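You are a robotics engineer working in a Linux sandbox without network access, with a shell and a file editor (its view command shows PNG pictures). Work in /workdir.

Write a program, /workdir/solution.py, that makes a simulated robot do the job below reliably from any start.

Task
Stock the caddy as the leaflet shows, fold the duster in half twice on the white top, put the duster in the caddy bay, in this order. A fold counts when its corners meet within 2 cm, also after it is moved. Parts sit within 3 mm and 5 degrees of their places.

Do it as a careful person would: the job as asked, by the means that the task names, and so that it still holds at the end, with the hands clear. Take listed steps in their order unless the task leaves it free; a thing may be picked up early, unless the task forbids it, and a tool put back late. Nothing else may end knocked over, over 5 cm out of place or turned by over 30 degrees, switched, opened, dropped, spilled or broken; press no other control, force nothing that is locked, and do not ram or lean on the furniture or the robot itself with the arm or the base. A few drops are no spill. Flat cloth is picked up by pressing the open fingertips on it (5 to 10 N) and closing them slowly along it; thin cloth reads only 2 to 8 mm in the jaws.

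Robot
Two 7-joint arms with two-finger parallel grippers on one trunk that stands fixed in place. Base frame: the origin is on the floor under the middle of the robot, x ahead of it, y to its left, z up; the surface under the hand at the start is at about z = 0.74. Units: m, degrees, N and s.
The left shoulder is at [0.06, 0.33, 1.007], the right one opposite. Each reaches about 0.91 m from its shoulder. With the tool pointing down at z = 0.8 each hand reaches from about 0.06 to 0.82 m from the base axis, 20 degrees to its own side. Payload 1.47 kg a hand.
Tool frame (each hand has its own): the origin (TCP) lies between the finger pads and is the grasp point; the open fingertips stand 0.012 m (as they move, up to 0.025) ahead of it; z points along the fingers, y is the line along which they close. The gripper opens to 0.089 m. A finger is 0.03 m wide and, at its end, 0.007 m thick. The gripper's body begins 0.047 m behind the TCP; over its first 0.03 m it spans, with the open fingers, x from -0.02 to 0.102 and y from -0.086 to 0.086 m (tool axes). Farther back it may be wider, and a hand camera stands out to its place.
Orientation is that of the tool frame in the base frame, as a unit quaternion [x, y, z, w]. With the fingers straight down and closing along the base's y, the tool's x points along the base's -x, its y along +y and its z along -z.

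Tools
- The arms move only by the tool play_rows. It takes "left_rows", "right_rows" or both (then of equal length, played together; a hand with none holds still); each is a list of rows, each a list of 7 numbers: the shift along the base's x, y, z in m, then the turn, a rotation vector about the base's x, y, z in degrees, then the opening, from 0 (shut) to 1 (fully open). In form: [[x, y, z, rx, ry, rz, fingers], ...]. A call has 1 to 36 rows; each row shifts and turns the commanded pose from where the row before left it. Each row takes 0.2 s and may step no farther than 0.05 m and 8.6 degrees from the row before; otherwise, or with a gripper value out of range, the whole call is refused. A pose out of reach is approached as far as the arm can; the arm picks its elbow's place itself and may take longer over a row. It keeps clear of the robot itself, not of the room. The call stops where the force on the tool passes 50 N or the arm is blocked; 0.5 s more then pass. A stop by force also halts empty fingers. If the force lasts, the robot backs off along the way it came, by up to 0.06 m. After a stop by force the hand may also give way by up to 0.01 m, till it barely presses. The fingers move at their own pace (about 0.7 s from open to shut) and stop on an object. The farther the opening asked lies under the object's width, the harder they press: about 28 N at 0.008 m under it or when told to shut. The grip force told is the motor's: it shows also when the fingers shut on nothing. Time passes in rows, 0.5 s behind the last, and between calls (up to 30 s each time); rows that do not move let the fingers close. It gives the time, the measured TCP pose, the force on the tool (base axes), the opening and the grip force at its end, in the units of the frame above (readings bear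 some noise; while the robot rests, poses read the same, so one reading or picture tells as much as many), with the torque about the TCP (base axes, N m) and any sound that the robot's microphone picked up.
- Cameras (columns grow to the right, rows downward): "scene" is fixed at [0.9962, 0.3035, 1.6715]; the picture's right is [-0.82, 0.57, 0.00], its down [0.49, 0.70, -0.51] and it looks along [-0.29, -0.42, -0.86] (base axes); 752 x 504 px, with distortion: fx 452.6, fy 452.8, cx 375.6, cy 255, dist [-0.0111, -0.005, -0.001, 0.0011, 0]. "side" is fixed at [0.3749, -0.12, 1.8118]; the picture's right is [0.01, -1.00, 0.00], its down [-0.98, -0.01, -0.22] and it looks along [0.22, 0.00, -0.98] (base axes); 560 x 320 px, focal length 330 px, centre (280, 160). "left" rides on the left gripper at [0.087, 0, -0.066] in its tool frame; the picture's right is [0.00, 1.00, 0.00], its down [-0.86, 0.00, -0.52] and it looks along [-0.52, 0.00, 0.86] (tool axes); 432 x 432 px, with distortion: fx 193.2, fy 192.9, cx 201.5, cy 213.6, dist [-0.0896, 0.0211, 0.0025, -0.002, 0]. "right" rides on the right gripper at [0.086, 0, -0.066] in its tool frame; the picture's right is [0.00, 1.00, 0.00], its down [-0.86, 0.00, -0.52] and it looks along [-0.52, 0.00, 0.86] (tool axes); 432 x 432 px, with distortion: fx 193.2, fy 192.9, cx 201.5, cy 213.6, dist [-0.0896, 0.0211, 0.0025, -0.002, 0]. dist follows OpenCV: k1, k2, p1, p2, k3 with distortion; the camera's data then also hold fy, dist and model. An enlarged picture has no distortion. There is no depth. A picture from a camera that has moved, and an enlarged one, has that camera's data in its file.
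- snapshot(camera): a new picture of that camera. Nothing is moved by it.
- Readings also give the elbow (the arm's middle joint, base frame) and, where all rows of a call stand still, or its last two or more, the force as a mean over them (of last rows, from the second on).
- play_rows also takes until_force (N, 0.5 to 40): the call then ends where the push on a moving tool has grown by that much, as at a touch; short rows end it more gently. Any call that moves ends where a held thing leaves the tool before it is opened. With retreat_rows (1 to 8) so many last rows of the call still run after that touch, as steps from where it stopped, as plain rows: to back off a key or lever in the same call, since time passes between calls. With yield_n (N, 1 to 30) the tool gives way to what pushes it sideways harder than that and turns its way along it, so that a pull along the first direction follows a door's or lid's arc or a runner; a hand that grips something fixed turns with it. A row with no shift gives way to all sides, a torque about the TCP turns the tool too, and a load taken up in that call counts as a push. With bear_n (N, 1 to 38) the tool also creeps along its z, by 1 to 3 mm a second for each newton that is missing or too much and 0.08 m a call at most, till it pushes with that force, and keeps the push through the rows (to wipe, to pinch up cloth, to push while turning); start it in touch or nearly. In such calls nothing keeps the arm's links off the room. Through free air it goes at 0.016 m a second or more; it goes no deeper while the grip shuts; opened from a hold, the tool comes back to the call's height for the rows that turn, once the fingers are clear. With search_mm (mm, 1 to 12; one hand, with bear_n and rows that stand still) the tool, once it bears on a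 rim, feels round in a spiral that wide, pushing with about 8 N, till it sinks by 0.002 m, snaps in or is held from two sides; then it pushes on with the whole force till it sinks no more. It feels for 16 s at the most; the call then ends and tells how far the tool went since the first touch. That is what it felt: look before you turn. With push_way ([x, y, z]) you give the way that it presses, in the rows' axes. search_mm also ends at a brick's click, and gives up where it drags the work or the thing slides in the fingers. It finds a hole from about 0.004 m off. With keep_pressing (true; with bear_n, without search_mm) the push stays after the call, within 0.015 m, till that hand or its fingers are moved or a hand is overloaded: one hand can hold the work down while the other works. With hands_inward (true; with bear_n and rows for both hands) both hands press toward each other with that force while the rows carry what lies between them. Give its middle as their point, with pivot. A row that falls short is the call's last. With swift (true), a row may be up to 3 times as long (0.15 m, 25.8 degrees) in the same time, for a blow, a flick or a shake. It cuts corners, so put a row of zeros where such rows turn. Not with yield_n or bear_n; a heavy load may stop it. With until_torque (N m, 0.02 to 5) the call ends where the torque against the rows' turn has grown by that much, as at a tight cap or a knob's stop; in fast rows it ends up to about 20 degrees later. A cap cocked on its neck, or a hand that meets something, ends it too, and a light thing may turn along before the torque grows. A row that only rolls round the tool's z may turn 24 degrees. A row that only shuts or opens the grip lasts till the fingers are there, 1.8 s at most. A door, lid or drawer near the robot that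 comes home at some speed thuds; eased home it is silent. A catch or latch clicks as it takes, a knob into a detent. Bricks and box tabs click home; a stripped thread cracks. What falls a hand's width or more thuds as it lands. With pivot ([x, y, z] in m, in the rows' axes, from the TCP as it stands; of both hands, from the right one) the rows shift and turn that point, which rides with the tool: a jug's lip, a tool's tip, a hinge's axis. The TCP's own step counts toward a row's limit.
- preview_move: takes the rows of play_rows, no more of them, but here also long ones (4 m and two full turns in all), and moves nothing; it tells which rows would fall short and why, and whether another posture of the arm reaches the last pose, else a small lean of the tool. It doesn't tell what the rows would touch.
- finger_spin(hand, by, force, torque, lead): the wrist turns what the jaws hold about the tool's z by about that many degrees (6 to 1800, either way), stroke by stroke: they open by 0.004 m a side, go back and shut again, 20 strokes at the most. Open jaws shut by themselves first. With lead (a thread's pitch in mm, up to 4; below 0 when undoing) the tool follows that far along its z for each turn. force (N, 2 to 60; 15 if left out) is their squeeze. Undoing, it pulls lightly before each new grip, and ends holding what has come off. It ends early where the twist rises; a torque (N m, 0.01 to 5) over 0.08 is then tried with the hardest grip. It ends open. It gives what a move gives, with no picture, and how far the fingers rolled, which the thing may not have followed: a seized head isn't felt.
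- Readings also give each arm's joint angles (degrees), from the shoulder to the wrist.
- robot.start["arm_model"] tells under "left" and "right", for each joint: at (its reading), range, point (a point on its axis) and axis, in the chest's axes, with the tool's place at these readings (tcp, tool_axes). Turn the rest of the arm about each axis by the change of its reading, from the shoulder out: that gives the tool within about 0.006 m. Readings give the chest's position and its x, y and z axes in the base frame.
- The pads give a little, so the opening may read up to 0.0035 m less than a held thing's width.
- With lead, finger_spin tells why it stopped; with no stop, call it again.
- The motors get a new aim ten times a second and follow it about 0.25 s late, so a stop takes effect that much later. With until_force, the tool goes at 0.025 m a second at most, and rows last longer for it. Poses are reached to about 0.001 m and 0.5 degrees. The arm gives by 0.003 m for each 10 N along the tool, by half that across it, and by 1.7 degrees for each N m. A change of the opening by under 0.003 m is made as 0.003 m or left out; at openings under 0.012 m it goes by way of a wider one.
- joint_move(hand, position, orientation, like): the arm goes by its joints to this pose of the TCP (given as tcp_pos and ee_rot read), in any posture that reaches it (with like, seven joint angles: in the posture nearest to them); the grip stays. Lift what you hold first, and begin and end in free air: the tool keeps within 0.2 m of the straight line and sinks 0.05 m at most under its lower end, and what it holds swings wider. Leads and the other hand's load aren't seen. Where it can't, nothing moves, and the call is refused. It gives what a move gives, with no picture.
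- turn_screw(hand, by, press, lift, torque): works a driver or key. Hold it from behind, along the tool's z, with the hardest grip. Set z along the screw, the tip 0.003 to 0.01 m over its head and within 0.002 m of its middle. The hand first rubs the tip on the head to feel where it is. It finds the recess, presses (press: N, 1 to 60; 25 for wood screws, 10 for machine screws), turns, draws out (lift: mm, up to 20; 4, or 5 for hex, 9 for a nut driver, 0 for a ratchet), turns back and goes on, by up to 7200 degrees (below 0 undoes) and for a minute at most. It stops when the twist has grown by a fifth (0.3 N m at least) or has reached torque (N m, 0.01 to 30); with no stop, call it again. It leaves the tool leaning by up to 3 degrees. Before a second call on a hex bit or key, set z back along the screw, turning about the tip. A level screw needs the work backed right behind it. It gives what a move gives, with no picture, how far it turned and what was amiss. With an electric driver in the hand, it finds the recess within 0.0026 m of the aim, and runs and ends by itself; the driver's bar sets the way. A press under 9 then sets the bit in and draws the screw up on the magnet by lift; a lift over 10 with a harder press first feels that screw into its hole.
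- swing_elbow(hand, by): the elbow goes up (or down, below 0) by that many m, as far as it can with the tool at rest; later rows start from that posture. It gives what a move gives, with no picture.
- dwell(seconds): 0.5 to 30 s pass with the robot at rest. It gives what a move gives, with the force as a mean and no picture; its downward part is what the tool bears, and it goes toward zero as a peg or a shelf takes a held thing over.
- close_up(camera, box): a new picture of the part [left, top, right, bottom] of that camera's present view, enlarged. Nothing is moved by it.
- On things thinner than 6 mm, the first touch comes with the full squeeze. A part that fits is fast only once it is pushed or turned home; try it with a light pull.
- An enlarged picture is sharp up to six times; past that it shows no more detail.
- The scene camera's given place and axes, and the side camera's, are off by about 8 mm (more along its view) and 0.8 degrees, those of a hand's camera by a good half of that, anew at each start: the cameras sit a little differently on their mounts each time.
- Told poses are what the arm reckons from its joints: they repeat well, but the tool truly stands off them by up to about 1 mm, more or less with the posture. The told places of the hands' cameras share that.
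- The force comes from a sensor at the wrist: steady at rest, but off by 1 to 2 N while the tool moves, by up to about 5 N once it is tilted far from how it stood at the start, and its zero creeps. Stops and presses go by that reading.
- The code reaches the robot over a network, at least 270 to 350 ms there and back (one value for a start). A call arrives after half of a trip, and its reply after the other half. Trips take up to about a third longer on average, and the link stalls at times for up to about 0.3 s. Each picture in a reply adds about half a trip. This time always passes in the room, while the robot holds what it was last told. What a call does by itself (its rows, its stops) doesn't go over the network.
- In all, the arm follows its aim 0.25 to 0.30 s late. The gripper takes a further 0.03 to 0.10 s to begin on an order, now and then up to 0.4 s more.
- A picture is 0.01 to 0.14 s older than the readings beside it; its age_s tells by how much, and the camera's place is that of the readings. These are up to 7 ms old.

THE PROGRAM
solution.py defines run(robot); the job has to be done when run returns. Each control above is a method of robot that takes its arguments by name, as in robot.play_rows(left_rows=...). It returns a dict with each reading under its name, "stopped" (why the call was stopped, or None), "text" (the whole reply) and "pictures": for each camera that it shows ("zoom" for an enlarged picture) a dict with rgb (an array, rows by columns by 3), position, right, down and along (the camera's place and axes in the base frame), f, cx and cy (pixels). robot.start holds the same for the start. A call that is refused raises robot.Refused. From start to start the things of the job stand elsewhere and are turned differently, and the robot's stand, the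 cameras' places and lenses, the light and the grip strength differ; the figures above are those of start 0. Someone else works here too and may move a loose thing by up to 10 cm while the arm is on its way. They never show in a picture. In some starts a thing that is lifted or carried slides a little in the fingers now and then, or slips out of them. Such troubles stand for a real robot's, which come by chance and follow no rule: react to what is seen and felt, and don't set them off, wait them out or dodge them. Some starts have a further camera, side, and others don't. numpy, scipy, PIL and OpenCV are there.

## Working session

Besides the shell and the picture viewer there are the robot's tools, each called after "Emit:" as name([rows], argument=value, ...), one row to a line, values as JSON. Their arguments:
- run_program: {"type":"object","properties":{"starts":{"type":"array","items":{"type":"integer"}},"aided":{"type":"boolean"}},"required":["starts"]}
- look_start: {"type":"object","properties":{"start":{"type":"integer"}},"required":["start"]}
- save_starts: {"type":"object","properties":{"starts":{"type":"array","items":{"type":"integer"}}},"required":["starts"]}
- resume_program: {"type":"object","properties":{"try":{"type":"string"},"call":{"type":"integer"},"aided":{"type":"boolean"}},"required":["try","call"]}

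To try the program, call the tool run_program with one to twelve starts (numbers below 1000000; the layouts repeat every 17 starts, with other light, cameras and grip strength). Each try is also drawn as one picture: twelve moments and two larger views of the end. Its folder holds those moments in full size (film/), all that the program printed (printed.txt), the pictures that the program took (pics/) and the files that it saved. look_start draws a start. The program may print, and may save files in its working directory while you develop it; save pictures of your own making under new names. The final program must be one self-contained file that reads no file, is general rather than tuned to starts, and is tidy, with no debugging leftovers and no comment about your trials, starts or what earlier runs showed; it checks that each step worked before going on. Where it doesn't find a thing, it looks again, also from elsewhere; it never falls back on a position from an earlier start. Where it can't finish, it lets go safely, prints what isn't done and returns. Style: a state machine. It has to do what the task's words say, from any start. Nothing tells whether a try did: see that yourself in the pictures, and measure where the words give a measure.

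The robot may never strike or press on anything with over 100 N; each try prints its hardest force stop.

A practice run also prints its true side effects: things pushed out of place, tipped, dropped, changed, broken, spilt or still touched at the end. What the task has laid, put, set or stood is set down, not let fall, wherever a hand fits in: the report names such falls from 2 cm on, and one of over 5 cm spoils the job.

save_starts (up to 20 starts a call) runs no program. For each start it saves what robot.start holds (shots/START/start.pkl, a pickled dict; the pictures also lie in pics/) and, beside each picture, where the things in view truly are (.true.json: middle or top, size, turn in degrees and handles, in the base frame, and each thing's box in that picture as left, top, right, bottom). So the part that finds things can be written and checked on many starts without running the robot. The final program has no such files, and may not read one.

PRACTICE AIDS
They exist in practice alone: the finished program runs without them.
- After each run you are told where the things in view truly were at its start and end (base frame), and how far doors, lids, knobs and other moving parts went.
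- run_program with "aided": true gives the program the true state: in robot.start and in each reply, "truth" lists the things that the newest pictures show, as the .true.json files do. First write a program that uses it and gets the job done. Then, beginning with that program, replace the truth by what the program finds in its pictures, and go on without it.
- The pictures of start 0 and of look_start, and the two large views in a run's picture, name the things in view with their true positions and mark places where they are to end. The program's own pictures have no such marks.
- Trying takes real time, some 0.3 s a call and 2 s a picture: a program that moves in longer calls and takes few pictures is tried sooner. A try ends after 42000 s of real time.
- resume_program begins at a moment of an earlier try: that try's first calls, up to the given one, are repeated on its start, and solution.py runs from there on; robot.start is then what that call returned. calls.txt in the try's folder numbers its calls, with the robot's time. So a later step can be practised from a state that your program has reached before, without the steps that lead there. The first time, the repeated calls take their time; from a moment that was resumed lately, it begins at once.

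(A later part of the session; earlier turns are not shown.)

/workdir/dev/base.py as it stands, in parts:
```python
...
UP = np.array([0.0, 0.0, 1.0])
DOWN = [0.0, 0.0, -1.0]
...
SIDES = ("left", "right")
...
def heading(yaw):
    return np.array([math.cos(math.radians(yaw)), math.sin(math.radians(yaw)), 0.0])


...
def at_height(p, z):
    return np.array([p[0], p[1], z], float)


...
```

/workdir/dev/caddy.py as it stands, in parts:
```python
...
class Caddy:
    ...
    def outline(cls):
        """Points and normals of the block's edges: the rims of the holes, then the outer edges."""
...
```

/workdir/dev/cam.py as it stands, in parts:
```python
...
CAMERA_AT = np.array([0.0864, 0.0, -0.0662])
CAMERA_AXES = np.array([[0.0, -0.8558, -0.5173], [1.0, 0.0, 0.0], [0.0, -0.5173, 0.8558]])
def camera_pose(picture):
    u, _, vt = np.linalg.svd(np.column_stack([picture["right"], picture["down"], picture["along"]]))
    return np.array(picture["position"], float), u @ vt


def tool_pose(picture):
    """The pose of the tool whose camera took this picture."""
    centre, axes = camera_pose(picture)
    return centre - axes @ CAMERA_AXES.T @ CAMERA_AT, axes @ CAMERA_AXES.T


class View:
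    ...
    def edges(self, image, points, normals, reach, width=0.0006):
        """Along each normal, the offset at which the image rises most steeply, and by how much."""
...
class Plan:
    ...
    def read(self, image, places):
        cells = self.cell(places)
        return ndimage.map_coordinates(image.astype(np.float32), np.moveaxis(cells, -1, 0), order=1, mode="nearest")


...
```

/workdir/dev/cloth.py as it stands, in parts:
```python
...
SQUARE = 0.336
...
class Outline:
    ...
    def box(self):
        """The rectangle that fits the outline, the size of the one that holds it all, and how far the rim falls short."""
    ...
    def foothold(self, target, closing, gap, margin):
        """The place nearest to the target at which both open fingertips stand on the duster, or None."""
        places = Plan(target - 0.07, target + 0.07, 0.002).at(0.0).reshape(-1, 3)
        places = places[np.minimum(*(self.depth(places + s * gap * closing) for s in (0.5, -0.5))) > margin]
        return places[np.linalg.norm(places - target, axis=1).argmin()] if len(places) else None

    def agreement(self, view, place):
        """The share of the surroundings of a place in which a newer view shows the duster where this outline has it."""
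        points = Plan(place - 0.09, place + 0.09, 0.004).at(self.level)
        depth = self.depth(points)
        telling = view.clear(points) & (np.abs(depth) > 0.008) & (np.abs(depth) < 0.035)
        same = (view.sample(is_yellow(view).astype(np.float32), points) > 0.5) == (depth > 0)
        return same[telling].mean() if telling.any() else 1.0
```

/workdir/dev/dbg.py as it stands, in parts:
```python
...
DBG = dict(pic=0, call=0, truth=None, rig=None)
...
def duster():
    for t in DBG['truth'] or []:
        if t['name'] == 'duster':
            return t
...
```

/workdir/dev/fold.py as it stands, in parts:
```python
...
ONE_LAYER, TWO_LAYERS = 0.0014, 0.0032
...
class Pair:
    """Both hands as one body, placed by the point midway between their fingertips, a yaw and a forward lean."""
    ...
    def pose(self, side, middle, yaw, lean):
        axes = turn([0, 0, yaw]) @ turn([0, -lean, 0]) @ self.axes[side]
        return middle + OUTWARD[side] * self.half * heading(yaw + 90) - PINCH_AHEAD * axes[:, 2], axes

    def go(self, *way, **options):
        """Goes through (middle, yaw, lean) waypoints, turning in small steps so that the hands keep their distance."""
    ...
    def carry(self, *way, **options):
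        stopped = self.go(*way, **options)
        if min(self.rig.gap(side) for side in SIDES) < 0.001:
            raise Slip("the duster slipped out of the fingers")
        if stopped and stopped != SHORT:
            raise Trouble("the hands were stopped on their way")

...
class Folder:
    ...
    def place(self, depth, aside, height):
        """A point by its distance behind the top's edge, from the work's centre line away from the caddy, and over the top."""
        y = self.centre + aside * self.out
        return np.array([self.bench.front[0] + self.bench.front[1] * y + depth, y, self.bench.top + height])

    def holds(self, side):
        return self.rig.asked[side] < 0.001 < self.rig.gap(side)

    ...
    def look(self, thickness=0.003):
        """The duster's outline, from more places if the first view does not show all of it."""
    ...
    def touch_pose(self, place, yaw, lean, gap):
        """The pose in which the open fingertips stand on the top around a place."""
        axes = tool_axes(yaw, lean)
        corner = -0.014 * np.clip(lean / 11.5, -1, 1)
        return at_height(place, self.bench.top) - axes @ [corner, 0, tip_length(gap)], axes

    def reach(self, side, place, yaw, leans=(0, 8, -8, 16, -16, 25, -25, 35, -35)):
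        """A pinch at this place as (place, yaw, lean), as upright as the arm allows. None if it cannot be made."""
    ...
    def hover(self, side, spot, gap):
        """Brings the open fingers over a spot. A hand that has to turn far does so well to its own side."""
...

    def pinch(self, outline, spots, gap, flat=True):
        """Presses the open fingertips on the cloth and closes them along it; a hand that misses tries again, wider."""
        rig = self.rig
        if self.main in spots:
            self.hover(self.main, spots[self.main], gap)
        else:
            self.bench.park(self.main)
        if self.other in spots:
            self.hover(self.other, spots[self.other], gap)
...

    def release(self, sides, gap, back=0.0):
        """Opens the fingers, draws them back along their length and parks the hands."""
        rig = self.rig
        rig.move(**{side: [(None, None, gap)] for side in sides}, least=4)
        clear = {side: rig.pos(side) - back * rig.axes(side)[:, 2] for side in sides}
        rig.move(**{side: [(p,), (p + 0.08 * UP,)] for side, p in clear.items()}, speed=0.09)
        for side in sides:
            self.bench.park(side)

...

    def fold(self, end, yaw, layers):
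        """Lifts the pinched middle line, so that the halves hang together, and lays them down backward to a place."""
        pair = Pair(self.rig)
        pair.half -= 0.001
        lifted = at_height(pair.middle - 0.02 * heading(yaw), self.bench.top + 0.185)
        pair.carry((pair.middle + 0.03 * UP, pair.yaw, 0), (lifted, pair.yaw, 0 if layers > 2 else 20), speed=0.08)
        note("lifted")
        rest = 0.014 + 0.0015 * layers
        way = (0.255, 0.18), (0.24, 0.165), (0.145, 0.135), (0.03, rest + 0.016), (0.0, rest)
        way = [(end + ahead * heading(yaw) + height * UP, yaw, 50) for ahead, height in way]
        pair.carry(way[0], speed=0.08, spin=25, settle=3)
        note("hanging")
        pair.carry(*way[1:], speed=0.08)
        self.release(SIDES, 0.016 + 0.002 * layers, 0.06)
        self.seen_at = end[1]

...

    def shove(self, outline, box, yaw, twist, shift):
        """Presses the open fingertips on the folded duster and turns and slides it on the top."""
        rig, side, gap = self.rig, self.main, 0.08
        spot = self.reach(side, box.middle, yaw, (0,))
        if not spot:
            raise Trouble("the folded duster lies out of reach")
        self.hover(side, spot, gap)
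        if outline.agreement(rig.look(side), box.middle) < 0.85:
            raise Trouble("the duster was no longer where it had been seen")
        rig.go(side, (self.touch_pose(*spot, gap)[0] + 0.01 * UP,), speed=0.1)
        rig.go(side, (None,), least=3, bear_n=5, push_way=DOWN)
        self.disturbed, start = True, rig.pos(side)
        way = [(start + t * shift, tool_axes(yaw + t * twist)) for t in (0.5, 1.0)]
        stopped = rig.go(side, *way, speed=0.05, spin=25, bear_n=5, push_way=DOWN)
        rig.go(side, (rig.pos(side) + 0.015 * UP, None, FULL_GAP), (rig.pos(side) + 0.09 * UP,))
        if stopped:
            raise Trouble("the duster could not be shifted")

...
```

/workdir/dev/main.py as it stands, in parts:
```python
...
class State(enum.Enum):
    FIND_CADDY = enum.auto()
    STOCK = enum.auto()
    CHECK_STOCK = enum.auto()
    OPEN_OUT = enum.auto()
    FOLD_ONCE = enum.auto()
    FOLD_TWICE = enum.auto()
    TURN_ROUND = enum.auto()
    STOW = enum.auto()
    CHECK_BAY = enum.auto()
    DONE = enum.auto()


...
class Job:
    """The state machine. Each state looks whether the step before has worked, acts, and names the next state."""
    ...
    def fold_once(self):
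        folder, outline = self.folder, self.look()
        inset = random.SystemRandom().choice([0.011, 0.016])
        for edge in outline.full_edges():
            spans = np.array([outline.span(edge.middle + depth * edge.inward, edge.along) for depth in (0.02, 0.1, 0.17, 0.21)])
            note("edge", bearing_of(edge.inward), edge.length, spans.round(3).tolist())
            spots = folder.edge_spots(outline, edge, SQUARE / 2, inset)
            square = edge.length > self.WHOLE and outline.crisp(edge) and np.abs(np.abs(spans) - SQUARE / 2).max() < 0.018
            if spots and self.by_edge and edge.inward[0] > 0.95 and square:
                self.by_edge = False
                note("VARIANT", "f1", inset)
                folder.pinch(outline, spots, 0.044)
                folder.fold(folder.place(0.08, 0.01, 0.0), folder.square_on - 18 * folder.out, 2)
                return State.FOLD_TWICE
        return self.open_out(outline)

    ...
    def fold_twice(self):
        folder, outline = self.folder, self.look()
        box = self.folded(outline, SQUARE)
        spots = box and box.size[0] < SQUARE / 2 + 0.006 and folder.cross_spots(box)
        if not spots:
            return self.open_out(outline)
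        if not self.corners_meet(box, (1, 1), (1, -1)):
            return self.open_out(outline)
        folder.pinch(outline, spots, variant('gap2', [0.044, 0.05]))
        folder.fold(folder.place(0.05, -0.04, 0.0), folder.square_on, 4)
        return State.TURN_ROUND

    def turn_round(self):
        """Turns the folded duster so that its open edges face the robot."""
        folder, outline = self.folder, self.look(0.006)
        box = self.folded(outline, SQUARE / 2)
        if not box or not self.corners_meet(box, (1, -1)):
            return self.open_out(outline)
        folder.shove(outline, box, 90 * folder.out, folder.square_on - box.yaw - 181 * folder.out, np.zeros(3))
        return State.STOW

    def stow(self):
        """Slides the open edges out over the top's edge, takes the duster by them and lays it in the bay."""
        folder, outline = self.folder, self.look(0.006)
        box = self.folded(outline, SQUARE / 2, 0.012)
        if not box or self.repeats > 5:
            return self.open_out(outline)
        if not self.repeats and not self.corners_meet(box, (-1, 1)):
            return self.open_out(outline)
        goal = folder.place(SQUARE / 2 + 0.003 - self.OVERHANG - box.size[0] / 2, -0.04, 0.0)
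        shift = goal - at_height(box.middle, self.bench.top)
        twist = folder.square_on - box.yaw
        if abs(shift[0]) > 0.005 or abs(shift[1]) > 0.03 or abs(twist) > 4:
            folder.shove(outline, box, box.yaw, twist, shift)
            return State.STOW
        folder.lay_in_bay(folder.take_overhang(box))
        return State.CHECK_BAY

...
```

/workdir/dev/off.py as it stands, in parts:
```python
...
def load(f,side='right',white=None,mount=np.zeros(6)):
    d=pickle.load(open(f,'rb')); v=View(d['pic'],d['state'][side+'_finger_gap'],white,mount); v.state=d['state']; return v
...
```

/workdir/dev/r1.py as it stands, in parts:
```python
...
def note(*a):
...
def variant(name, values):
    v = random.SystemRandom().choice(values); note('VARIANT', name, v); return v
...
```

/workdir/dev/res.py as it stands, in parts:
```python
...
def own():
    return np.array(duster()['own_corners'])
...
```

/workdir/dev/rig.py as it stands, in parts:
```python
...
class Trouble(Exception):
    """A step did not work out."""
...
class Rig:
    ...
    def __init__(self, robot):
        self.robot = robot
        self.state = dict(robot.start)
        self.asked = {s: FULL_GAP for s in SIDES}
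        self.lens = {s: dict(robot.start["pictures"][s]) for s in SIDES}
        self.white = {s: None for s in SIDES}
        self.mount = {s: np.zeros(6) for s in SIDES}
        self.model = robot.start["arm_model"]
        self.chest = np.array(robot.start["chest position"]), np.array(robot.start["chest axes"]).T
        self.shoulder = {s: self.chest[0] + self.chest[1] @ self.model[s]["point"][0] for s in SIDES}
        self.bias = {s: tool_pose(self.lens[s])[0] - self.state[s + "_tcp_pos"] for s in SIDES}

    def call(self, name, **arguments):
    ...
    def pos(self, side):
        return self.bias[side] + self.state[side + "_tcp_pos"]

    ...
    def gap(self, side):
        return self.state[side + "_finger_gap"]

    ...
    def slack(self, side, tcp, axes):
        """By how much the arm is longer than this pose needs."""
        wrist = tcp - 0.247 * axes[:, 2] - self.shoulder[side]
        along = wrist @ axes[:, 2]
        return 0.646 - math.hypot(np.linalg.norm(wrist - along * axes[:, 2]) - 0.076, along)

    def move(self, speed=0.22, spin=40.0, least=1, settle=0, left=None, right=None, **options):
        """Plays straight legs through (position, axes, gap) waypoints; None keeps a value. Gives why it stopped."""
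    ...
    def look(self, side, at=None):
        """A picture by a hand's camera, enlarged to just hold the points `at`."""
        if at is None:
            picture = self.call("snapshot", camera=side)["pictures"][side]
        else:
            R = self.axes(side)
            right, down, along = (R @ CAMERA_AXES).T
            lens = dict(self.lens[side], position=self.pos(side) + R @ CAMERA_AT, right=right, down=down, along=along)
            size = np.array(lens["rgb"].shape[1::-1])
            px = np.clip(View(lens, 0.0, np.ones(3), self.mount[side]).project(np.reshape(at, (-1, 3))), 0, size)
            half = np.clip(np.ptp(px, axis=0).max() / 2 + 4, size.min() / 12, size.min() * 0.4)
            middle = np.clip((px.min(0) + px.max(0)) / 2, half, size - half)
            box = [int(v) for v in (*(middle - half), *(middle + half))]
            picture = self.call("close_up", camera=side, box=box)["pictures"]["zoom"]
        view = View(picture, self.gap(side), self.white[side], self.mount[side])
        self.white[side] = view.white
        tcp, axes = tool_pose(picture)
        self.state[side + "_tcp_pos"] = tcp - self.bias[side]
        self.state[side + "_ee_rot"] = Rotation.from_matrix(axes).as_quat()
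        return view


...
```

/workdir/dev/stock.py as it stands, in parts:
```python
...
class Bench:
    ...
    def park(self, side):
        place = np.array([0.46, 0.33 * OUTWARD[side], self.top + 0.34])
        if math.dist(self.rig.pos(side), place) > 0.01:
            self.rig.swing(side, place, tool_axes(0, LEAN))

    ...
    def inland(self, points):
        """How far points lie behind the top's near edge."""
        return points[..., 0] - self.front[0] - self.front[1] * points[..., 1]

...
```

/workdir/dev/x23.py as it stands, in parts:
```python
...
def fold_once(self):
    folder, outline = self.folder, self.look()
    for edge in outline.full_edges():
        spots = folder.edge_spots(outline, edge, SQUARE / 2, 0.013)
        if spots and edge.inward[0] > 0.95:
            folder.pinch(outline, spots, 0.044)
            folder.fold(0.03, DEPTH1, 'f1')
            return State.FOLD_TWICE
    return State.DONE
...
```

```bash
cd /workdir/dev; python3 - <<'E'
s=open('cam.py').read()
s=s.replace('''def tool_pose(picture):
    """The pose of the tool whose camera took this picture."""
    centre, axes = camera_pose(picture)
    return centre - axes @ CAMERA_AXES.T @ CAMERA_AT, axes @ CAMERA_AXES.T''','''def tool_pose(picture, camera_at=CAMERA_AT):
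    """The pose of the tool whose camera took this picture."""
    centre, axes = camera_pose(picture)
    return centre - axes @ CAMERA_AXES.T @ camera_at, axes @ CAMERA_AXES.T''')
open('cam.py','w').write(s)
s=open('rig.py').read()
s=s.replace('''        self.bias = {s: tool_pose(self.lens[s])[0] - self.state[s + "_tcp_pos"] for s in SIDES}
''','''        self.camera_at = {s: self.camera_place(s) for s in SIDES}
        self.bias = {s: tool_pose(self.lens[s], self.camera_at[s])[0] - self.state[s + "_tcp_pos"] for s in SIDES}

    def camera_place(self, side):
        """Where a camera sits on its tool. A small mismatch is the pose reading's own offset, a large one the camera's."""
        tcp, axes = tool_pose(self.lens[side])
        off = (tcp - self.state[side + "_tcp_pos"]) @ axes @ CAMERA_AXES
        return CAMERA_AT + CAMERA_AXES @ np.where(np.abs(off) > 0.002, off, 0.0)
''')
s=s.replace("position=self.pos(side) + R @ CAMERA_AT,","position=self.pos(side) + R @ self.camera_at[side],")
s=s.replace("tcp, axes = tool_pose(picture)\n","tcp, axes = tool_pose(picture, self.camera_at[side])\n")
open('rig.py','w').write(s)
E
grep -n "tool_pose\|CAMERA_AT" stock.py parts.py caddy.py fold.py; ls /workdir/shots | wc -l; cat > t21.py <<'E'
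exec(open('/workdir/dev/base.py').read()); exec(open('/workdir/dev/cam.py').read())
import pickle,glob
O=[]
for f in sorted(glob.glob('/workdir/runs/04[1357]_*/start.pkl')+glob.glob('/workdir/shots/*/start.pkl')):
    s=pickle.load(open(f,'rb'))
    for h in SIDES:
        t,a=tool_pose(s['pictures'][h]); o=1e3*(t-s[h+'_tcp_pos'])@a@CAMERA_AXES; O.append(o)
        if np.abs(o).max()>1.4: print(f,h,o.round(1))
print(len(O),np.std(O,0))
E
python3 t21.py; sed -i 's/GAP, FORCE, DEPTH1, DEPTH2, INSET = .*/GAP, FORCE, DEPTH1, DEPTH2, INSET = 0.046, 8, 0.16, 0.16, 0.013/' x23.py; ./gx 045_start31 249 FOLD_ONCE x23.py
```

```text
17
/workdir/runs/045_start32/start.pkl right [-0.2  0.7  6.1]
/workdir/shots/2/start.pkl left [ 0.4 -0.2  1.4]
66 [0.50407176 0.52920258 0.85458678]
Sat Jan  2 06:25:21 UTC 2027
```

Emit:
resume_program(try="055_start32", call=232, aided=true)

```text
start 32: the program ran to its end; ended at 579 s after 52 calls; force stops 0; side effects: none; picture: runs/063_start32/film.png
truly, at the start (base frame, m): spare capacitor middle [0.549, -0.18, 0.766], turned -81.0 degrees; spare capacitor middle [0.623, -0.212, 0.766], turned -97.0 degrees; spare capacitor middle [0.572, -0.08, 0.766], turned -71.0 degrees; spare capacitor middle [0.648, -0.065, 0.766], turned -79.0 degrees; spare capacitor middle [0.717, -0.15, 0.766], turned -108.0 degrees; spare bearing middle [0.539, -0.13, 0.745], turned -90.0 degrees; spare bearing middle [0.646, -0.133, 0.745], turned -81.0 degrees; spare bearing middle [0.736, 0.015, 0.745], turned -97.0 degrees; rubber bobbin middle [0.547, -0.019, 0.753], turned -89.0 degrees; rubber bobbin middle [0.784, -0.167, 0.753], turned -115.0 degrees; duster middle [0.671, 0.211, 0.761], its own corners [[0.72, 0.25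, 0.741], [0.786, 0.159, 0.742], [0.646, 0.246, 0.792], [0.588, 0.315, 0.744]], 22% lying open; white top top [0.845, -0.065, 0.74], turned -90.0 degrees; caddy bay top [0.649, -0.375, 0.746], turned -90.0 degrees
truly, at the end (base frame, m): spare capacitor middle [0.854, -0.327, 0.772], turned -88.0 degrees; spare capacitor middle [0.855, -0.278, 0.772], turned -103.0 degrees; spare capacitor middle [0.854, -0.375, 0.772], turned -82.0 degrees; spare capacitor middle [0.854, -0.422, 0.772], turned -93.0 degrees; spare capacitor middle [0.853, -0.471, 0.772], turned -114.0 degrees; spare bearing middle [0.796, -0.326, 0.773], turned -103.0 degrees; spare bearing middle [0.796, -0.278, 0.773], turned -90.0 degrees; spare bearing middle [0.796, -0.375, 0.773], turned -109.0 degrees; rubber bobbin middle [0.796, -0.422, 0.781], turned -106.0 degrees; rubber bobbin middle [0.795, -0.471, 0.781], turned -123.0 degrees; duster middle [0.585, -0.009, 0.744], its own corners [[0.506, 0.068, 0.751], [0.506, 0.068, 0.745], [0.505, 0.068, 0.744], [0.514, 0.072, 0.741]], 25% lying open; white top top [0.845, -0.065, 0.74], turned -90.0 degrees; caddy bay top [0.648, -0.374, 0.746], turned -90.0 degrees; wooden caddy middle [0.708, -0.375, 0.769], turned -90.0 degrees
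Done: the caddy is stocked and the duster lies folded in its bay.
```

```bash
cd /workdir/dev; ./rr 063
```

```text
 # gaps [.002,.002]
 # SHOT 249 f1 hang [21,24,326,327,333,334] [[-47,-113,-54][-27,-114,-51][-9,219,-51][-31,213,-54]]
 # lean -15
 # SHOT 255 f1 laid [7,7,331,332,336,337] [[11,-116,8][12,-117,1][10,220,1][9,215,6]]
 # box [.587 .050] .055 [.165 .331] [.173 .336 ] .004
 # rim .005 [.165 .331]
 # spot {'right': (array([.656,.050,. ]),np.float64(.055),0),'left': (array([.519,.050,. ]),np.float64(174.055),-25)}
 # gaps [4.100]
 # gaps [4.100]
 # SHOT 266 f2 far [7,7,323,324,328,329] [[26,-110,8][26,-111,1][25,218,1][24,213,6]]
 # gaps [8.7]
 # gaps [4.899]
 # SHOT 271 f2 held [6,9,293,294,300,301] [[12,-97,7][12,-98,1][11,203,1][10,196,6]]
 # SHOT 275 f2 hang [5,12,13,13,17,21] [[-58,62,-55][-48,59,-62][-44,59,-65][-37,61,-56]]
 # lean -15
 # SHOT 281 f2 laid [1,6,7,10,10,13] [[10,68,11][10,68,5][9,68,4][18,72,1]]
 # box [ .590 -.011] .264 [.167 .165] [.17 .17] .002
```

```bash
cd /workdir/dev; python3 - <<'E'
s=open('fold.py').read()
a=s.index("    def fold(self, end, yaw, layers):")
b=s.index("    def shove(self")
s=s[:a]+'''    def fold(self, aside):
        """Lifts the pinched middle line, hangs the halves before the top's edge and draws them over it, taut and even."""
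        pair, yaw = Pair(self.rig), self.square_on
        pair.half -= 0.001
        lifted = at_height(pair.middle - 0.03 * heading(yaw), self.bench.top + 0.185)
        pair.carry((pair.middle + 0.03 * UP, pair.yaw, 0), (lifted, pair.yaw, 20 * (abs(pair.yaw - yaw) < 45)), speed=0.08)
        pair.carry((self.place(0.03, aside, 0.185), yaw, 20), (self.place(-0.035, aside, 0.18), yaw, 20),
                   (self.place(-0.04, aside, 0.1), yaw, 10), speed=0.08, spin=25)
        note("hanging")
        end = self.place(SQUARE / 2 - 0.008, aside, 0.014)
        lean = next((lean for lean in range(-15, 20, 5)
                     if min(self.rig.slack(side, *pair.pose(side, end + 0.01 * UP, yaw, lean)) for side in SIDES) > 0.005), 20)
        pair.carry((self.place(0.035, aside, 0.05), yaw, lean / 2), (end + [-0.007, 0, 0.008], yaw, lean), (end, yaw, lean), speed=0.07)
        self.release(SIDES, 0.03, 0.035)
        self.seen_at = end[1]

    def cross_spots(self, box):
        """Pinches at both ends of the halved duster's short middle line, the one at the fold first. None if out of reach."""
        way = heading(box.yaw)
        crest = box.middle + box.size[0] / 2 * way
        opening = crest - SQUARE / 2 * way
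        inset = np.clip(0.013 - self.bench.inland(opening), 0.018, 0.035)
        spots = {self.main: self.reach(self.main, crest - 0.013 * way, box.yaw, (0, 4, 8, 12, 16)),
                 self.other: self.reach(self.other, opening + inset * way, box.yaw + 174 * self.out, (-25,))}
        return spots if all(spots.values()) else None

    def pinch_both_layers(self, outline, spots):
        """Pinches the fold, which raises a ridge in both layers, and then that ridge at the open edges."""
        self.approach(outline, spots, 0.045, 0.85)
        for side, spot in spots.items():
            self.press_and_close({side: spot}, 0.045)
            self.disturbed = self.holds(self.main)
            if self.rig.gap(side) < (ONE_LAYER if side == self.main else TWO_LAYERS):
                self.release(list(spots), 0.045)
                raise Trouble("the fingers did not get hold of both layers")

'''+s[b:]
a=s.index("    def pinch(self, outline")
b=s.index("    def release(self")
s=s[:a]+'''    def approach(self, outline, spots, gap, agreement):
        """Brings the open fingers over their spots and makes sure that the duster still lies there as it was seen."""
        if self.main in spots:
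            self.hover(self.main, spots[self.main], gap)
        else:
            self.bench.park(self.main)
        if self.other in spots:
            self.hover(self.other, spots[self.other], gap)
        for side, spot in spots.items():
            found = outline.agreement(self.rig.look(side), spot[0])
            note("pinch", side, spot[0][:2], spot[1], spot[2], found)
            if found < agreement:
                raise Trouble("the duster was no longer where it had been seen")

    def press_and_close(self, spots, gap, flat=True):
        """Presses the open fingertips on the cloth, closes them along it and lifts them a little."""
        rig = self.rig
        poses = {side: self.touch_pose(*spot, gap) for side, spot in spots.items()}
        way = {side: [(tcp + 0.008 * UP, axes)] for side, (tcp, axes) in poses.items()}
        if rig.move(**way, speed=0.1, **({} if flat else dict(until_force=7))):
            for side in spots:
                rig.go(side, *way[side], until_force=7)
        rig.move(**{side: [(None,)] for side in spots}, least=3, bear_n=8, push_way=DOWN)
        with contextlib.suppress(Slip):
            rig.move(**{side: [(None, None, 0.0)] for side in spots}, least=5, settle=2, bear_n=8, push_way=DOWN)
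            rig.move(**{side: [(rig.pos(side) + 0.008 * UP,)] for side in spots}, settle=4)
        note("gaps", [rig.gap(side) for side in spots])

    def pinch(self, outline, spots, gap, flat=True):
        """Takes hold of the duster at these spots; a hand that misses tries again, wider."""
        rig = self.rig
        self.approach(outline, spots, gap, 0.85 if flat else 0.6)
        for wider in (0.0, 0.008, 0.016):
            if wider:
                rig.move(**{side: [(rig.pos(side) + 0.012 * UP, None, gap + wider)] for side in spots}, least=3)
                places = {side: outline.foothold(place, heading(yaw + 90), gap + wider, 0.006) for side, (place, yaw, _) in spots.items()}
                spots = {side: spot if places[side] is None else (places[side], *spot[1:]) for side, spot in spots.items()}
            self.press_and_close(spots, gap + wider, flat)
            spots = {side: spot for side, spot in spots.items() if rig.gap(side) < ONE_LAYER}
            if not spots:
                self.disturbed = True
                return
        raise Trouble("the fingers did not get hold of the duster")

'''+s[b:]
open('fold.py','w').write(s)
s=open('main.py').read()
s=s.replace("    TURN_ROUND = enum.auto()\n","")
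a=s.index("    def turn_round(self)"); b=s.index("    def stow(self)")
s=s[:a]+s[b:]
s=s.replace("folder.fold(folder.place(0.08, 0.01, 0.0), folder.square_on - 18 * folder.out, 2)","folder.fold(0.03)")
s=s.replace("""        folder.pinch(outline, spots, variant('gap2', [0.044, 0.05]))
        folder.fold(folder.place(0.05, -0.04, 0.0), folder.square_on, 4)
        return State.TURN_ROUND""","""        folder.pinch_both_layers(outline, spots)
        folder.fold(-0.04)
        return State.STOW""")
s=s.replace("(1, 1), (1, -1)","(-1, 1), (-1, -1)")
s=s.replace("        inset = random.SystemRandom().choice([0.011, 0.016])\n","").replace("SQUARE / 2, inset)","SQUARE / 2, 0.013)").replace('                note("VARIANT", "f1", inset)\n','')
open('main.py','w').write(s)
E
cat > t22.py <<'E'
import sys,glob,re
for d in sorted(sum((glob.glob(f'/workdir/runs/{r}*') for r in sys.argv[1:]),[])):
    L=open(d+'/log.txt').read().split('\n'); idx=[i for i,l in enumerate(L) if '# STATE' in l]+[len(L)]
    segs=[L[a:b] for a,b in zip(idx,idx[1:])]
    for p,s in zip(segs,segs[1:]):
        if 'FOLD_TWICE' in s[0] and 'FOLD_ONCE' in p[0]:
            T=lambda g:[eval(re.search(r'TRUE (\[[^]]*\])',l).group(1)) for l in g if '# outline' in l][0]
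            print(d[-2:],next(l.split()[0] for l in s if l[:1].isdigit()),T(p),'->',T(s)[:2],'checked' if any('CORNER' in l for l in s) else 'BOX-REJ')
E
python3 t22.py 045; python3 tk.py 045 | tail -30 | cut -c1-170
```

```text
31 269 [207, 237, 331, 336, 389, 412] -> [2, 4] checked
31 577 [197, 230, 323, 328, 371, 406] -> [5, 5] checked
32 252 [200, 215, 325, 332, 386, 391] -> [3, 7] checked
33 282 [205, 211, 313, 337, 379, 392] -> [4, 4] checked
33 449 [208, 211, 328, 336, 385, 400] -> [6, 7] checked
33 664 [196, 205, 319, 329, 374, 388] -> [8, 8] checked
34 328 [198, 207, 321, 335, 383, 388] -> [4, 4] checked
34 527 [196, 198, 320, 327, 369, 389] -> [4, 6] checked
34 702 [214, 237, 261, 335, 364, 379] -> [11, 27] checked
35 260 [199, 208, 324, 336, 381, 394] -> [2, 5] checked
35 465 [202, 219, 315, 331, 372, 398] -> [5, 17] checked
35 638 [207, 224, 324, 336, 393, 396] -> [4, 14] checked
35 788 [189, 196, 317, 326, 359, 390] -> [15, 36] checked
36 362 [199, 205, 321, 333, 380, 389] -> [4, 6] checked
36 481 [194, 209, 324, 331, 379, 390] -> [5, 13] checked
36 660 [222, 273, 331, 336, 395, 433] -> [7, 11] checked
37 339 [202, 204, 326, 332, 382, 392] -> [11, 12] checked
37 452 [216, 228, 314, 333, 375, 408] -> [3, 17] checked
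37 786 [200, 267, 322, 335, 386, 416] -> [13, 18] checked
39 478 [200, 202, 324, 331, 384, 385] -> [3, 4] checked
31 251 ['0.012'] 0.81 [24] w305 [[23, 12, -48], [20, -14, -36]] hang 339 laid 331 z [3 4]
31 559 ['0.02'] 0.81 [24, 24] w287 [[9, 10, -47], [5, -21, -28]] hang 327 laid 323 z [9 5]
32 234 ['0.02'] 0.8 [23, 23] w287 [[24, 20, -51], [13, -20, -47]] hang 335 laid 325 z [3 6]
32 524 ['0.012'] 0.8 [23, 23] w305 [[20, 7, -52], [23, -13, -48]] hang 333 laid 327 z [4 2]
33 264 ['0.016'] 0.79 [24, 24] w302 [[19, 17, -50], [18, 11, -52]] hang 316 laid 313 z [3 8]
33 431 ['0.02'] 0.8 [24, 24] w290 [[25, 19, -52], [14, -17, -50]] hang 335 laid 328 z [4 8]
33 646 ['0.016'] 0.78 [24, 24] w298 [[20, 9, -50], [25, -17, -51]] hang 332 laid 319 z [14  3]
34 310 ['0.012'] 0.79 [25, 25] w305 [[17, 10, -50], [29, -10, -51]] hang 333 laid 321 z [3 3]
34 509 ['0.02'] 0.79 [25, 25] w289 [[19, 19, -52], [14, -20, -51]] hang 336 laid 320 z [3 8]
34 684 ['0.012'] 0.8 [29, 32] w296 [[19, 4, -50], [20, 39, -30]] hang 271 laid 261 z [7 7]
34 823 ['0.012'] 0.8 [25, 25] w306 [[31, 11, -49], [16, -10, -52]] hang 335 laid 320 z [ 3 11]
35 242 ['0.02'] 0.8 [23, 23] w290 [[19, 23, -50], [27, -15, -50]] hang 336 laid 324 z [3 3]
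35 447 ['0.02'] 0.8 [23, 23] w292 [[15, 22, -36], [30, -11, -48]] hang 334 laid 315 z [3 2]
35 600 ['0.016'] 0.79 [23, 28] w301 [[24, 15, -49], [30, -7, -46]] hang 330 laid 311 z [5 2]
35 620 ['0.02'] 0.81 [23, 23] w290 [[23, 11, -53], [22, -18, -50]] hang 327 laid 324 z [4 7]
35 770 ['0.016'] 0.78 [28, 28] w298 [[26, 9, -49], [15, -16, -50]] hang 331 laid 317 z [3 6]
36 344 ['0.016'] 0.77 [24, 24] w293 [[15, 16, -52], [13, -12, -51]] hang 329 laid 321 z [8 3]
36 463 ['0.012'] 0.8 [29, 29] w308 [[27, 7, -52], [31, -11, -50]] hang 335 laid 324 z [3 3]
36 642 ['0.012'] 0.83 [29, 24] w290 [[20, 31, -34], [32, -7, -46]] hang 336 laid 331 z [1 5]
37 321 ['0.016'] 0.8 [28, 28] w298 [[19, 13, -52], [18, -19, -50]] hang 338 laid 326 z [3 3]
37 434 ['0.012'] 0.8 [18, 24] w304 [[26, 9, -47], [26, -5, -49]] hang 327 laid 314 z [3 2]
37 768 ['0.012'] 0.83 [24, 24] w313 [[9, -8, -32], [25, -13, -50]] hang 328 laid 322 z [7 8]
39 316 ['0.02'] 0.68 [29, 29] w247 [[20, 23, -52], [-6, 12, -42]] hang 268 laid 251 z [ 3 16]
39 460 ['0.016'] 0.79 [23, 23] w300 [[21, 13, -50], [18, -14, -52]] hang 335 laid 324 z [8 5]/workdir/dev/tk.py:10: SyntaxWarning: invalid escape sequence '\.'
  if e and 'gaps' in l: g=re.sub('0\.00?','',l[9:])
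```

```bash
cd /workdir/dev; cat > x24.py <<'E'
def corners_meet(self, box, *corners): return True
Job.corners_meet = corners_meet
Job.open_out = lambda self, outline=None: (note('OPEN_OUT wanted'), State.DONE)[1]
_n2 = note
def note(*a):
    if a and a[0] == 'outline' and DBG.get('truth') and duster():
        a = a + (np.round(1e3 * (own() - [0.4965, 0, 0.74])).astype(int).tolist(),)
    _n2(*a)
_resumed = resumed
def resumed(robot, start):
    start = '045_start' + re.search(r'start(\d+)', os.getcwd() + ' ' + start).group(1)
    note('cwd', os.getcwd(), start)
    return _resumed(robot, start)
import re
E
./gx 045_start32 281 STOW x24.py
```

```text
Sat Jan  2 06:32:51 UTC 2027
```

Emit:
resume_program(try="063_start32", call=281, aided=true)

```text
start 32: the program ran to its end; ended at 656 s after 31 calls; force stops 0; side effects: none; picture: runs/064_start32/film.png
truly, at the start (base frame, m): spare capacitor middle [0.549, -0.18, 0.766], turned -81.0 degrees; spare capacitor middle [0.623, -0.212, 0.766], turned -97.0 degrees; spare capacitor middle [0.572, -0.08, 0.766], turned -71.0 degrees; spare capacitor middle [0.648, -0.065, 0.766], turned -79.0 degrees; spare capacitor middle [0.717, -0.15, 0.766], turned -108.0 degrees; spare bearing middle [0.539, -0.13, 0.745], turned -90.0 degrees; spare bearing middle [0.646, -0.133, 0.745], turned -81.0 degrees; spare bearing middle [0.736, 0.015, 0.745], turned -97.0 degrees; rubber bobbin middle [0.547, -0.019, 0.753], turned -89.0 degrees; rubber bobbin middle [0.784, -0.167, 0.753], turned -115.0 degrees; duster middle [0.671, 0.211, 0.761], its own corners [[0.72, 0.25, 0.741], [0.786, 0.159, 0.742], [0.646, 0.246, 0.792], [0.588, 0.315, 0.744]], 22% lying open; white top top [0.845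, -0.065, 0.74], turned -90.0 degrees; caddy bay top [0.649, -0.375, 0.746], turned -90.0 degrees
truly, at the end (base frame, m): spare capacitor middle [0.854, -0.327, 0.772], turned -88.0 degrees; spare capacitor middle [0.855, -0.278, 0.772], turned -103.0 degrees; spare capacitor middle [0.854, -0.375, 0.772], turned -82.0 degrees; spare capacitor middle [0.854, -0.422, 0.772], turned -93.0 degrees; spare capacitor middle [0.853, -0.471, 0.772], turned -114.0 degrees; spare bearing middle [0.796, -0.326, 0.773], turned -103.0 degrees; spare bearing middle [0.796, -0.278, 0.773], turned -90.0 degrees; spare bearing middle [0.796, -0.375, 0.773], turned -109.0 degrees; rubber bobbin middle [0.796, -0.422, 0.781], turned -106.0 degrees; rubber bobbin middle [0.795, -0.471, 0.781], turned -123.0 degrees; duster middle [0.659, -0.364, 0.749], its own corners [[0.577, -0.288, 0.755], [0.575, -0.288, 0.751], [0.574, -0.29, 0.749], [0.58, -0.286, 0.747]], 26% lying open; white top top [0.845, -0.065, 0.74], turned -90.0 degrees; caddy bay top [0.648, -0.374, 0.746], turned -90.0 degrees; wooden caddy middle [0.708, -0.375, 0.769], turned -90.0 degrees
in bay 653.4
Done: the caddy is stocked and the duster lies folded in its bay.
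```

```bash
cd /workdir/dev; ./ll 064 "#|short" 220
```

```text
 # cwd /workdir/runs/064_start32 045_start32
 # STATE STOW 572.9
 # outline .24 True [ .589 -.010] [[10,68,11][10,68,5][9,68,4][18,72,1]] TRUE [1,6,7,10,10,13]
 # box [ .589 -.010] .180 [.168 .164] [.17 .17] .002
 # STATE STOW 587.9
 # outline .24 True [ .556 -.019] [[-28,60,2][-25,60,-4][-24,60,-8][-15,63,-10]] TRUE [4,7,10,11,12,18]
 # box [ .555 -.019] .527 [.162 .165] [.166 .168] .004
 # gaps [.004,.006]
 # over bay TRUE [3,3,6,9,12,15] [[.696,-.282,.947][.698,-.284,.945][.7,-.285,.943][.708,-.284,.939]]
 # STATE CHECK_BAY 651.9
 # outline .26 True [ .665 -.366] [[80,-288,15][78,-288,11][77,-290,9][83,-286,7]] TRUE [3,4,7,7,7,9]
 # box [ .665 -.366] 2.364 [.173 .169] [.177 .173] .003
 # SUCCESS
```

```bash
cd /workdir/dev; cat seq.py | head -20; python3 seq.py 045 2>&1 | cut -c1-420; ./ll 045_start32 . 210 | awk '/^63[0-9] /{f=1} f' | head -30
```

```text
import sys,glob,re
for d in sorted(glob.glob(f'/workdir/runs/{sys.argv[1]}_*'),key=lambda d:int(d.split('start')[-1])):
    out=[];st='';pic=0
    for l in open(d+'/log.txt'):
        m=re.match(r'(\d+) pic right',l)
        if m: pic=m.group(1)
        if not l.startswith('  #'): continue
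        w=l.split()
        if w[1]=='STATE': st=w[2]
        elif w[1]=='outline':
            D=re.search(r'TRUE \[(.*?)\]',l); D=D and [int(x) for x in D.group(1).split(',')]
            if st in('OPEN_OUT','FOLD_ONCE'): out.append(f'{pic}:{w[2][1:]}')
            elif st=='FOLD_TWICE': out.append(f'F1@{pic}{D[:2] if D else ""}'.replace(' ',''))
            else: out.append(f'{st[:2]}@{pic}[{D[-1] if D else ""}]')
        elif w[1]=='VARIANT': out.append('v'+w[3][2:])
        elif w[1]=='SUCCESS': out.append('OK')
        elif w[1]=='BY': out[-1]+=w[2][0]
        elif w[1]=='TROUBLE' and st not in('STOCK','FIND_CADDY','CHECK_STOCK'): out.append('!'+'_'.join(w[3:5]))
    print(d.split('start')[-1],' '.join(out))
30 190:.21D !hand's_way 197:.21 !hand's_way 202:.21 !hand's_way 207:.21 !hand's_way 212:.21 !hand's_way 217:.21 !hand's_way 222:.21 !hand's_way 227:.21 !hand's_way 232:.21 !hand's_way 237:.21 !hand's_way 242:.21D 273:.53D 293:.35D 327:.23D 358:.35D !hands_were 391:.28D !hand's_way 398:.28D !hand's_way 414:.3D !hand's_way 421:.3D !hand's_way 428:.3D !hand's_way
31 195:.21D 226:.61E v012 251:.81 v011 F1@270[2,4] v05 TU@299[14] ST@311[17] ST@326[17] ST@334[19] CH@353[190] OK 355:.26D 370:.23D 410:.36D 441:.35D 477:.34D 508:.39D 539:.76E v02 559:.81 v011 F1@578[5,5] v05 TU@607[22] ST@620[20] ST@635[19] CH@654[43] OK 656:.26D 671:.21D 700:.28D 720:.37D 751:.45D 780:.28D 811:.68D 842:.47D 873:.5D 913:.56P 940:.8E v016
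32 180:.21D 212:.66E v02 234:.8 v011 F1@253[3,7] v05 TU@287[12] ST@303[13] ST@318[14] ST@327[14] ST@336[14] !fingers_did 351:.25D 369:.23D 389:.24D 409:.34D 440:.37D 472:.41D 504:.88E v012 524:.8D !duster_slipped 558:.25D 599:.46D 619:.27D 639:.28D !duster_was !duster_was !duster_was !duster_was !duster_was !duster_was !duster_was !duster_was !duster_was !duster_was !duster_was !duster_was !duster_was !duster_was
33 213:.21D 244:.58E v016 264:.79 v011 F1@283[4,4] v05 TU@312[16] ST@324[17] ST@339[17] CH@358[21] OK 360:.27D 375:.22D 411:.69E v02 431:.8 v011 F1@450[6,7] v05 TU@479[223]D 499:.3D 519:.31D 555:.5D 586:.43D 626:.7E v016 646:.78 v011 F1@665[8,8] v044 TU@694[121]D 723:.24D 743:.25D 772:.29D 803:.31D 834:.32D 865:.36D 896:.42D 927:.74D
34 193:.21D 213:.44D 249:.46P !pose_was 259:.46D 290:.85E v012 310:.79 v011 F1@329[4,4] v05 TU@358[215]D 378:.28D 409:.3D 429:.36D 458:.38D 489:.93E v02 509:.79 v016 F1@528[4,6] v044 TU@557[158]D 597:.53D 628:.58D 664:.58E v012 684:.8 v011 F1@703[11,27] v05 TU@732[228]D 752:.27D 772:.35D 803:.82E v012 823:.8E v02
35 191:.21D 222:.66E v02 242:.8 v011 F1@261[2,5] v044 TU@290[11] ST@303[12] ST@318[16] CH@337[15] OK 339:.26D 354:.15D 374:.32D 405:.48P 427:.81E v02 447:.8 v011 F1@466[5,17] v044 TU@495[228]D 524:.41D 544:.4D 580:.95E v016 600:.79E v02 620:.81 v011 F1@639[4,14] v044 TU@668[228]D 688:.27D 719:.61D 750:.78E v016 770:.78 v011 F1@789[15,36]D 818:.31D 838:.23D 867:.35D
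36 211:.21D 231:.32D 271:.2D 302:.77P 324:.82E v016 344:.77 v011 F1@363[4,6] v05 TU@392[120]D 412:.26D 443:.82E v012 463:.8 v011 F1@482[5,13] v05 TU@511[132]D 531:.2D 551:.29D 571:.32D 591:.35D 622:.79E v012 642:.83 v011 F1@661[7,11] v044 TU@690[228]D 710:.25D 741:.41D 770:.37D 801:.35D 832:.68P
37 188:.21D 219:.45D 239:.41D 270:.3D 301:.74E v016 321:.8 v016 F1@340[11,12] v05 TU@369[140]D 414:.94E v012 434:.8 v011 F1@453[3,17] v044 TU@482[123]D 502:.16D 522:.34D 553:.63P 575:.51D 595:.37D 615:.37D 646:.5D 680:.33D 711:.69D 742:.66E v012 768:.83 v016 F1@787[13,18] v044 TU@816[247]D 840:.45D
38 
39 174:.21D 194:.32D 214:.32D 234:.38D 265:.61D 296:.72E v02 316:.68D 347:.46P 369:.45D 409:.48D 440:.82E v016 460:.79 v011 F1@479[3,4] v044 TU@508[12] ST@520[17] ST@534[21] CH@556[25] OK 558:.25D 573:.16D 593:.22D 622:.17D 653:.62D 684:.58D 715:.36D 735:.29D 755:.3D
40 198:.21D 218:.34D 238:.34D 267:.32D 302:.79D 331:.36D 351:.36D 382:.37D 413:.57D 433:.26D 453:.18D 473:.15D 504:.71P 528:.72D 548:.29D 568:.27D 588:.18D 608:.21D 639:.44D 670:.61D
41 
630 t1457.2/3191 |l[.644 .338 .780] F[ .2 -.3 .4] g4.3/28 
631 t1460.8/3209 |r[.502 .079 .980] F[ .5 -.7 .5] g88.7/0 
632 pic right 
 # tail [.57 .048] .300 TRUE [60,64,108,181,230,280] [[.566,.044,.741][.563,.152,.741][.652,.31,.743][.573,.096,.77]]
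633 t1468.5/3232 |l[.644 .338 .780] F[ .3 .2 -.1] g49.6/0 
634 t1470.5/3235 |l[.644 .338 .859] F[.2 .3 .2] g49.6/0 
635 joint t1472.7/3237 |l[.459 .329 1.079] F[-.1 .2 -.1] g49.6/0 
 # STATE OPEN_OUT 1472.7
636 t1473.9/3237 |r[.503 .080 .979 ] F[ .5 -.9 .7] g88.7/0 
637 pic right 
638 t1476.0/3239 |r[.615 .140 .979] F[ .4 -.3 .7] g88.7/0 
639 pic right 
 # outline .28 True [.617 .205] TRUE [59,65,108,186,236,285]
640 t1478.7/3241 |r[.607 .140 .980] F[ .7 -.4 .5] g88.7/0 
641 pic right 
 # BY DRAW
 # tips [([.65,.36],.43),([.568,.048],.33),([.668,.098],.57),([.568,.31],-.29)]
642 joint t1482.8/3245 |r[ .464 -.330 1.075] F[ .5 -.2 .4] g88.7/0 
643 t1486.3/3247 |l[.647 .118 .844 ] F[ .5 .3 -.1] g46.4/0 
644 pic left 
 # pinch left [.646 .118] 45 0 .915
645 t1491.3/3258 |l[.645 .117 .770] F[. .9 1.3] g46.7/1 
646 t1493.5/3268 |l[.646 .117 .768] F[-1. 1.6 5.5] g45.2/2 
647 t1496.8/3287 |l[.646 .115 .770] F[ .6 -.7 6. ] g4.1/9 
648 t1498.3/3294 |l[.645 .116 .774] F[ .4 .1 -.3] g4.1/9 
 # gaps [.004]
649 t1503.7/3318 |l[ .604 -.109 1.190] F[-.6 .4 .1] g3.5/8 
650 t1509.6/3344 |l[.644 .339 .781] F[.4 . .9] g4.1/8 
651 t1513.2/3364 |r[.502 .079 .979] F[ .6 -.4 .5] g88.7/0 
652 pic right 
```

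```bash
cd /workdir/dev; ./ll 045_start32 . 250 | awk '/^652 /{f=1} f' | head -14; ./ll 045_start30 . 330 | awk '/^35[89] /{f=1} f' | grep -E "way|were|\['" | head -8; python3 - <<'E'
import cv2,numpy as np,glob
d='/workdir/runs/045_start32/c/'
f=[x for x in sorted(glob.glob(d+'[0-9]*.png')) if 636<int(x[-7:-4])<660][:5]; print(f)
cv2.imwrite('/workdir/v/a.png',np.hstack([cv2.resize(cv2.imread(x),(300,300)) for x in f]))
E
```

```text
652 pic right 
 # tail [.562 .12 ] .234 TRUE [96,113,166,195,208,222] [[.718,.168,.757][.691,.278,.753][.561,.115,.753][.612,.331,.741]]
653 t1516.3/3378 |l[.644 .340 .781 ] F[ .4 -.2 .4] g49.9/0 
654 t1518.4/3384 |l[.644 .339 .860] F[ .2 .3 -.1] g50.5/0 
655 joint t1520.6/3391 |l[.459 .329 1.079] F[-.5 .4 .2] g50.5/0 
 # STATE OPEN_OUT 1520.6
656 t1522.5/3394 |r[.502 .081 .979] F[ .5 -.6 .4] g88.7/0 
657 pic right 
658 t1524.6/3396 |r[.615 .14 .980] F[ .6 -.2 .9] g88.7/0 
659 pic right 
660 t1527.7/3399 |r[ .455 -.079 .980] F[ .4 -.3 .2] g88.7/0 
661 pic right 
662 t1531.1/3402 |r[ .554 -.375 .979] F[ .5 -.3 .7] g88.7/0 
663 pic right 
359 t785.8/1377 |r[.713 .015 .979] F[ .7 .3 -.1] g88.8/0 ['hardest press of base,trunk or arm so far: 41 N']
361 joint t790.9/1381 |r[ .460 -.331 1.080] F[ .7 . -.3] g88.8/0 ['hardest press of base,trunk or arm so far: 41 N']
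362 t793.5/1383 |l[.808 .201 .845] F[-.1 -1.5 .2] g45.9/0 ['hardest press of base,trunk or arm so far: 41 N']
364 t797.9/1388 |l[.807 .201 .773] F[-.7 -.4 .3] g45.9/0 ['hardest press of base,trunk or arm so far: 41 N']
365 t799.5/1392 |l[.808 .201 .768] F[ .2 -.5 5.2] g46.4/1 ['hardest press of base,trunk or arm so far: 41 N']
366 t803.2/1410 |l[.809 .201 .769] F[-1.7 -.1 8.7] g3.2/28 ['hardest press of base,trunk or arm so far: 41 N']
367 t804.7/1416 |l[.808 .201 .771] F[ . -.2 1.7] g2.7/28 ['hardest press of base,trunk or arm so far: 41 N']
368 t809.6/1440 |l[ .630 -.069 1.156] F[-1.2 -.1 -.1] g2.4/28 ['left hand out of reach,approached as far as the arm can: row 20 (row 20: joint 1 at its end (1 is at the shoulder); short by .028 m and 1.0 degrees)','hardest press of base,trunk or arm so far: 41 N']
['/workdir/runs/045_start32/c/637.png', '/workdir/runs/045_start32/c/639.png', '/workdir/runs/045_start32/c/641.png', '/workdir/runs/045_start32/c/644.png', '/workdir/runs/045_start32/c/652.png']
```

View /workdir/v/a.png

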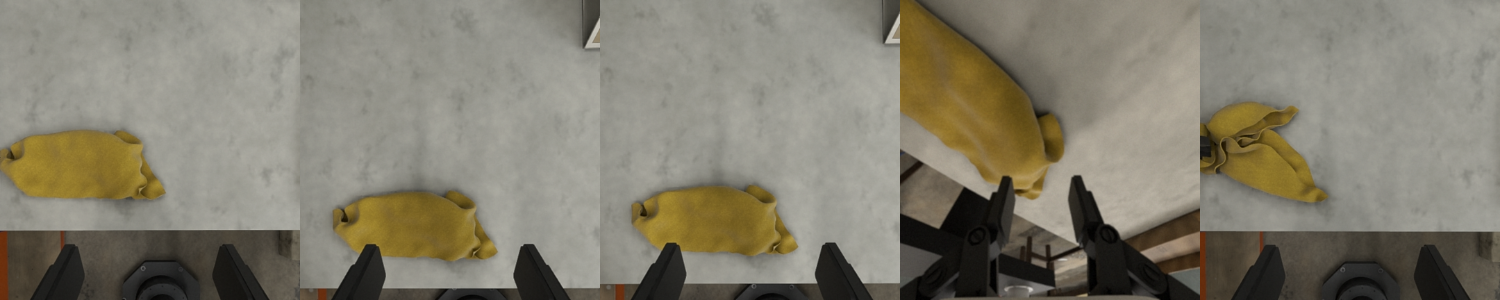

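```bash
cd /workdir/dev; python3 - <<'E'
import cv2,numpy as np,glob,pickle
d='/workdir/runs/045_start32/c/'
f=[d+'%03d.png'%n for n in (652,657,659,661)]
a=np.hstack([cv2.resize(cv2.imread(x),(330,330)) for x in f])
for n in (657,659,661,663,667):
    try:
        t=pickle.load(open(d+'m%03d.pkl'%n,'rb'))['truth']; print(n,[(x['middle'],x['own_corners']) for x in t if x['name']=='duster'])
    except Exception as e: print(n,e)
cv2.imwrite('/workdir/v/a.png',a)
E
ls /workdir/runs/045_start32/film | head -20; tail -5 /workdir/runs/045_start32/printed.txt | cut -c1-600; grep -i -E "thud|sound|heard" /workdir/runs/045_start32/log.txt | cut -c1-300 | tail -3
```

```text
657 'middle'
659 'middle'
661 'middle'
663 'middle'
667 [Errno 2] No such file or directory: '/workdir/runs/045_start32/c/m667.pkl'
00_0s.png
01_50s.png
02_99s.png
03_198s.png
04_316s.png
05_461s.png
06_568s.png
07_711s.png
08_886s.png
09_1153s.png
10_1416s.png
11_1738s.png
OPEN_OUT: the duster was not found
OPEN_OUT: the duster was not found
OPEN_OUT: the duster was not found
OPEN_OUT: the duster was not found
Not done: the duster is not folded twice and in the bay.
```

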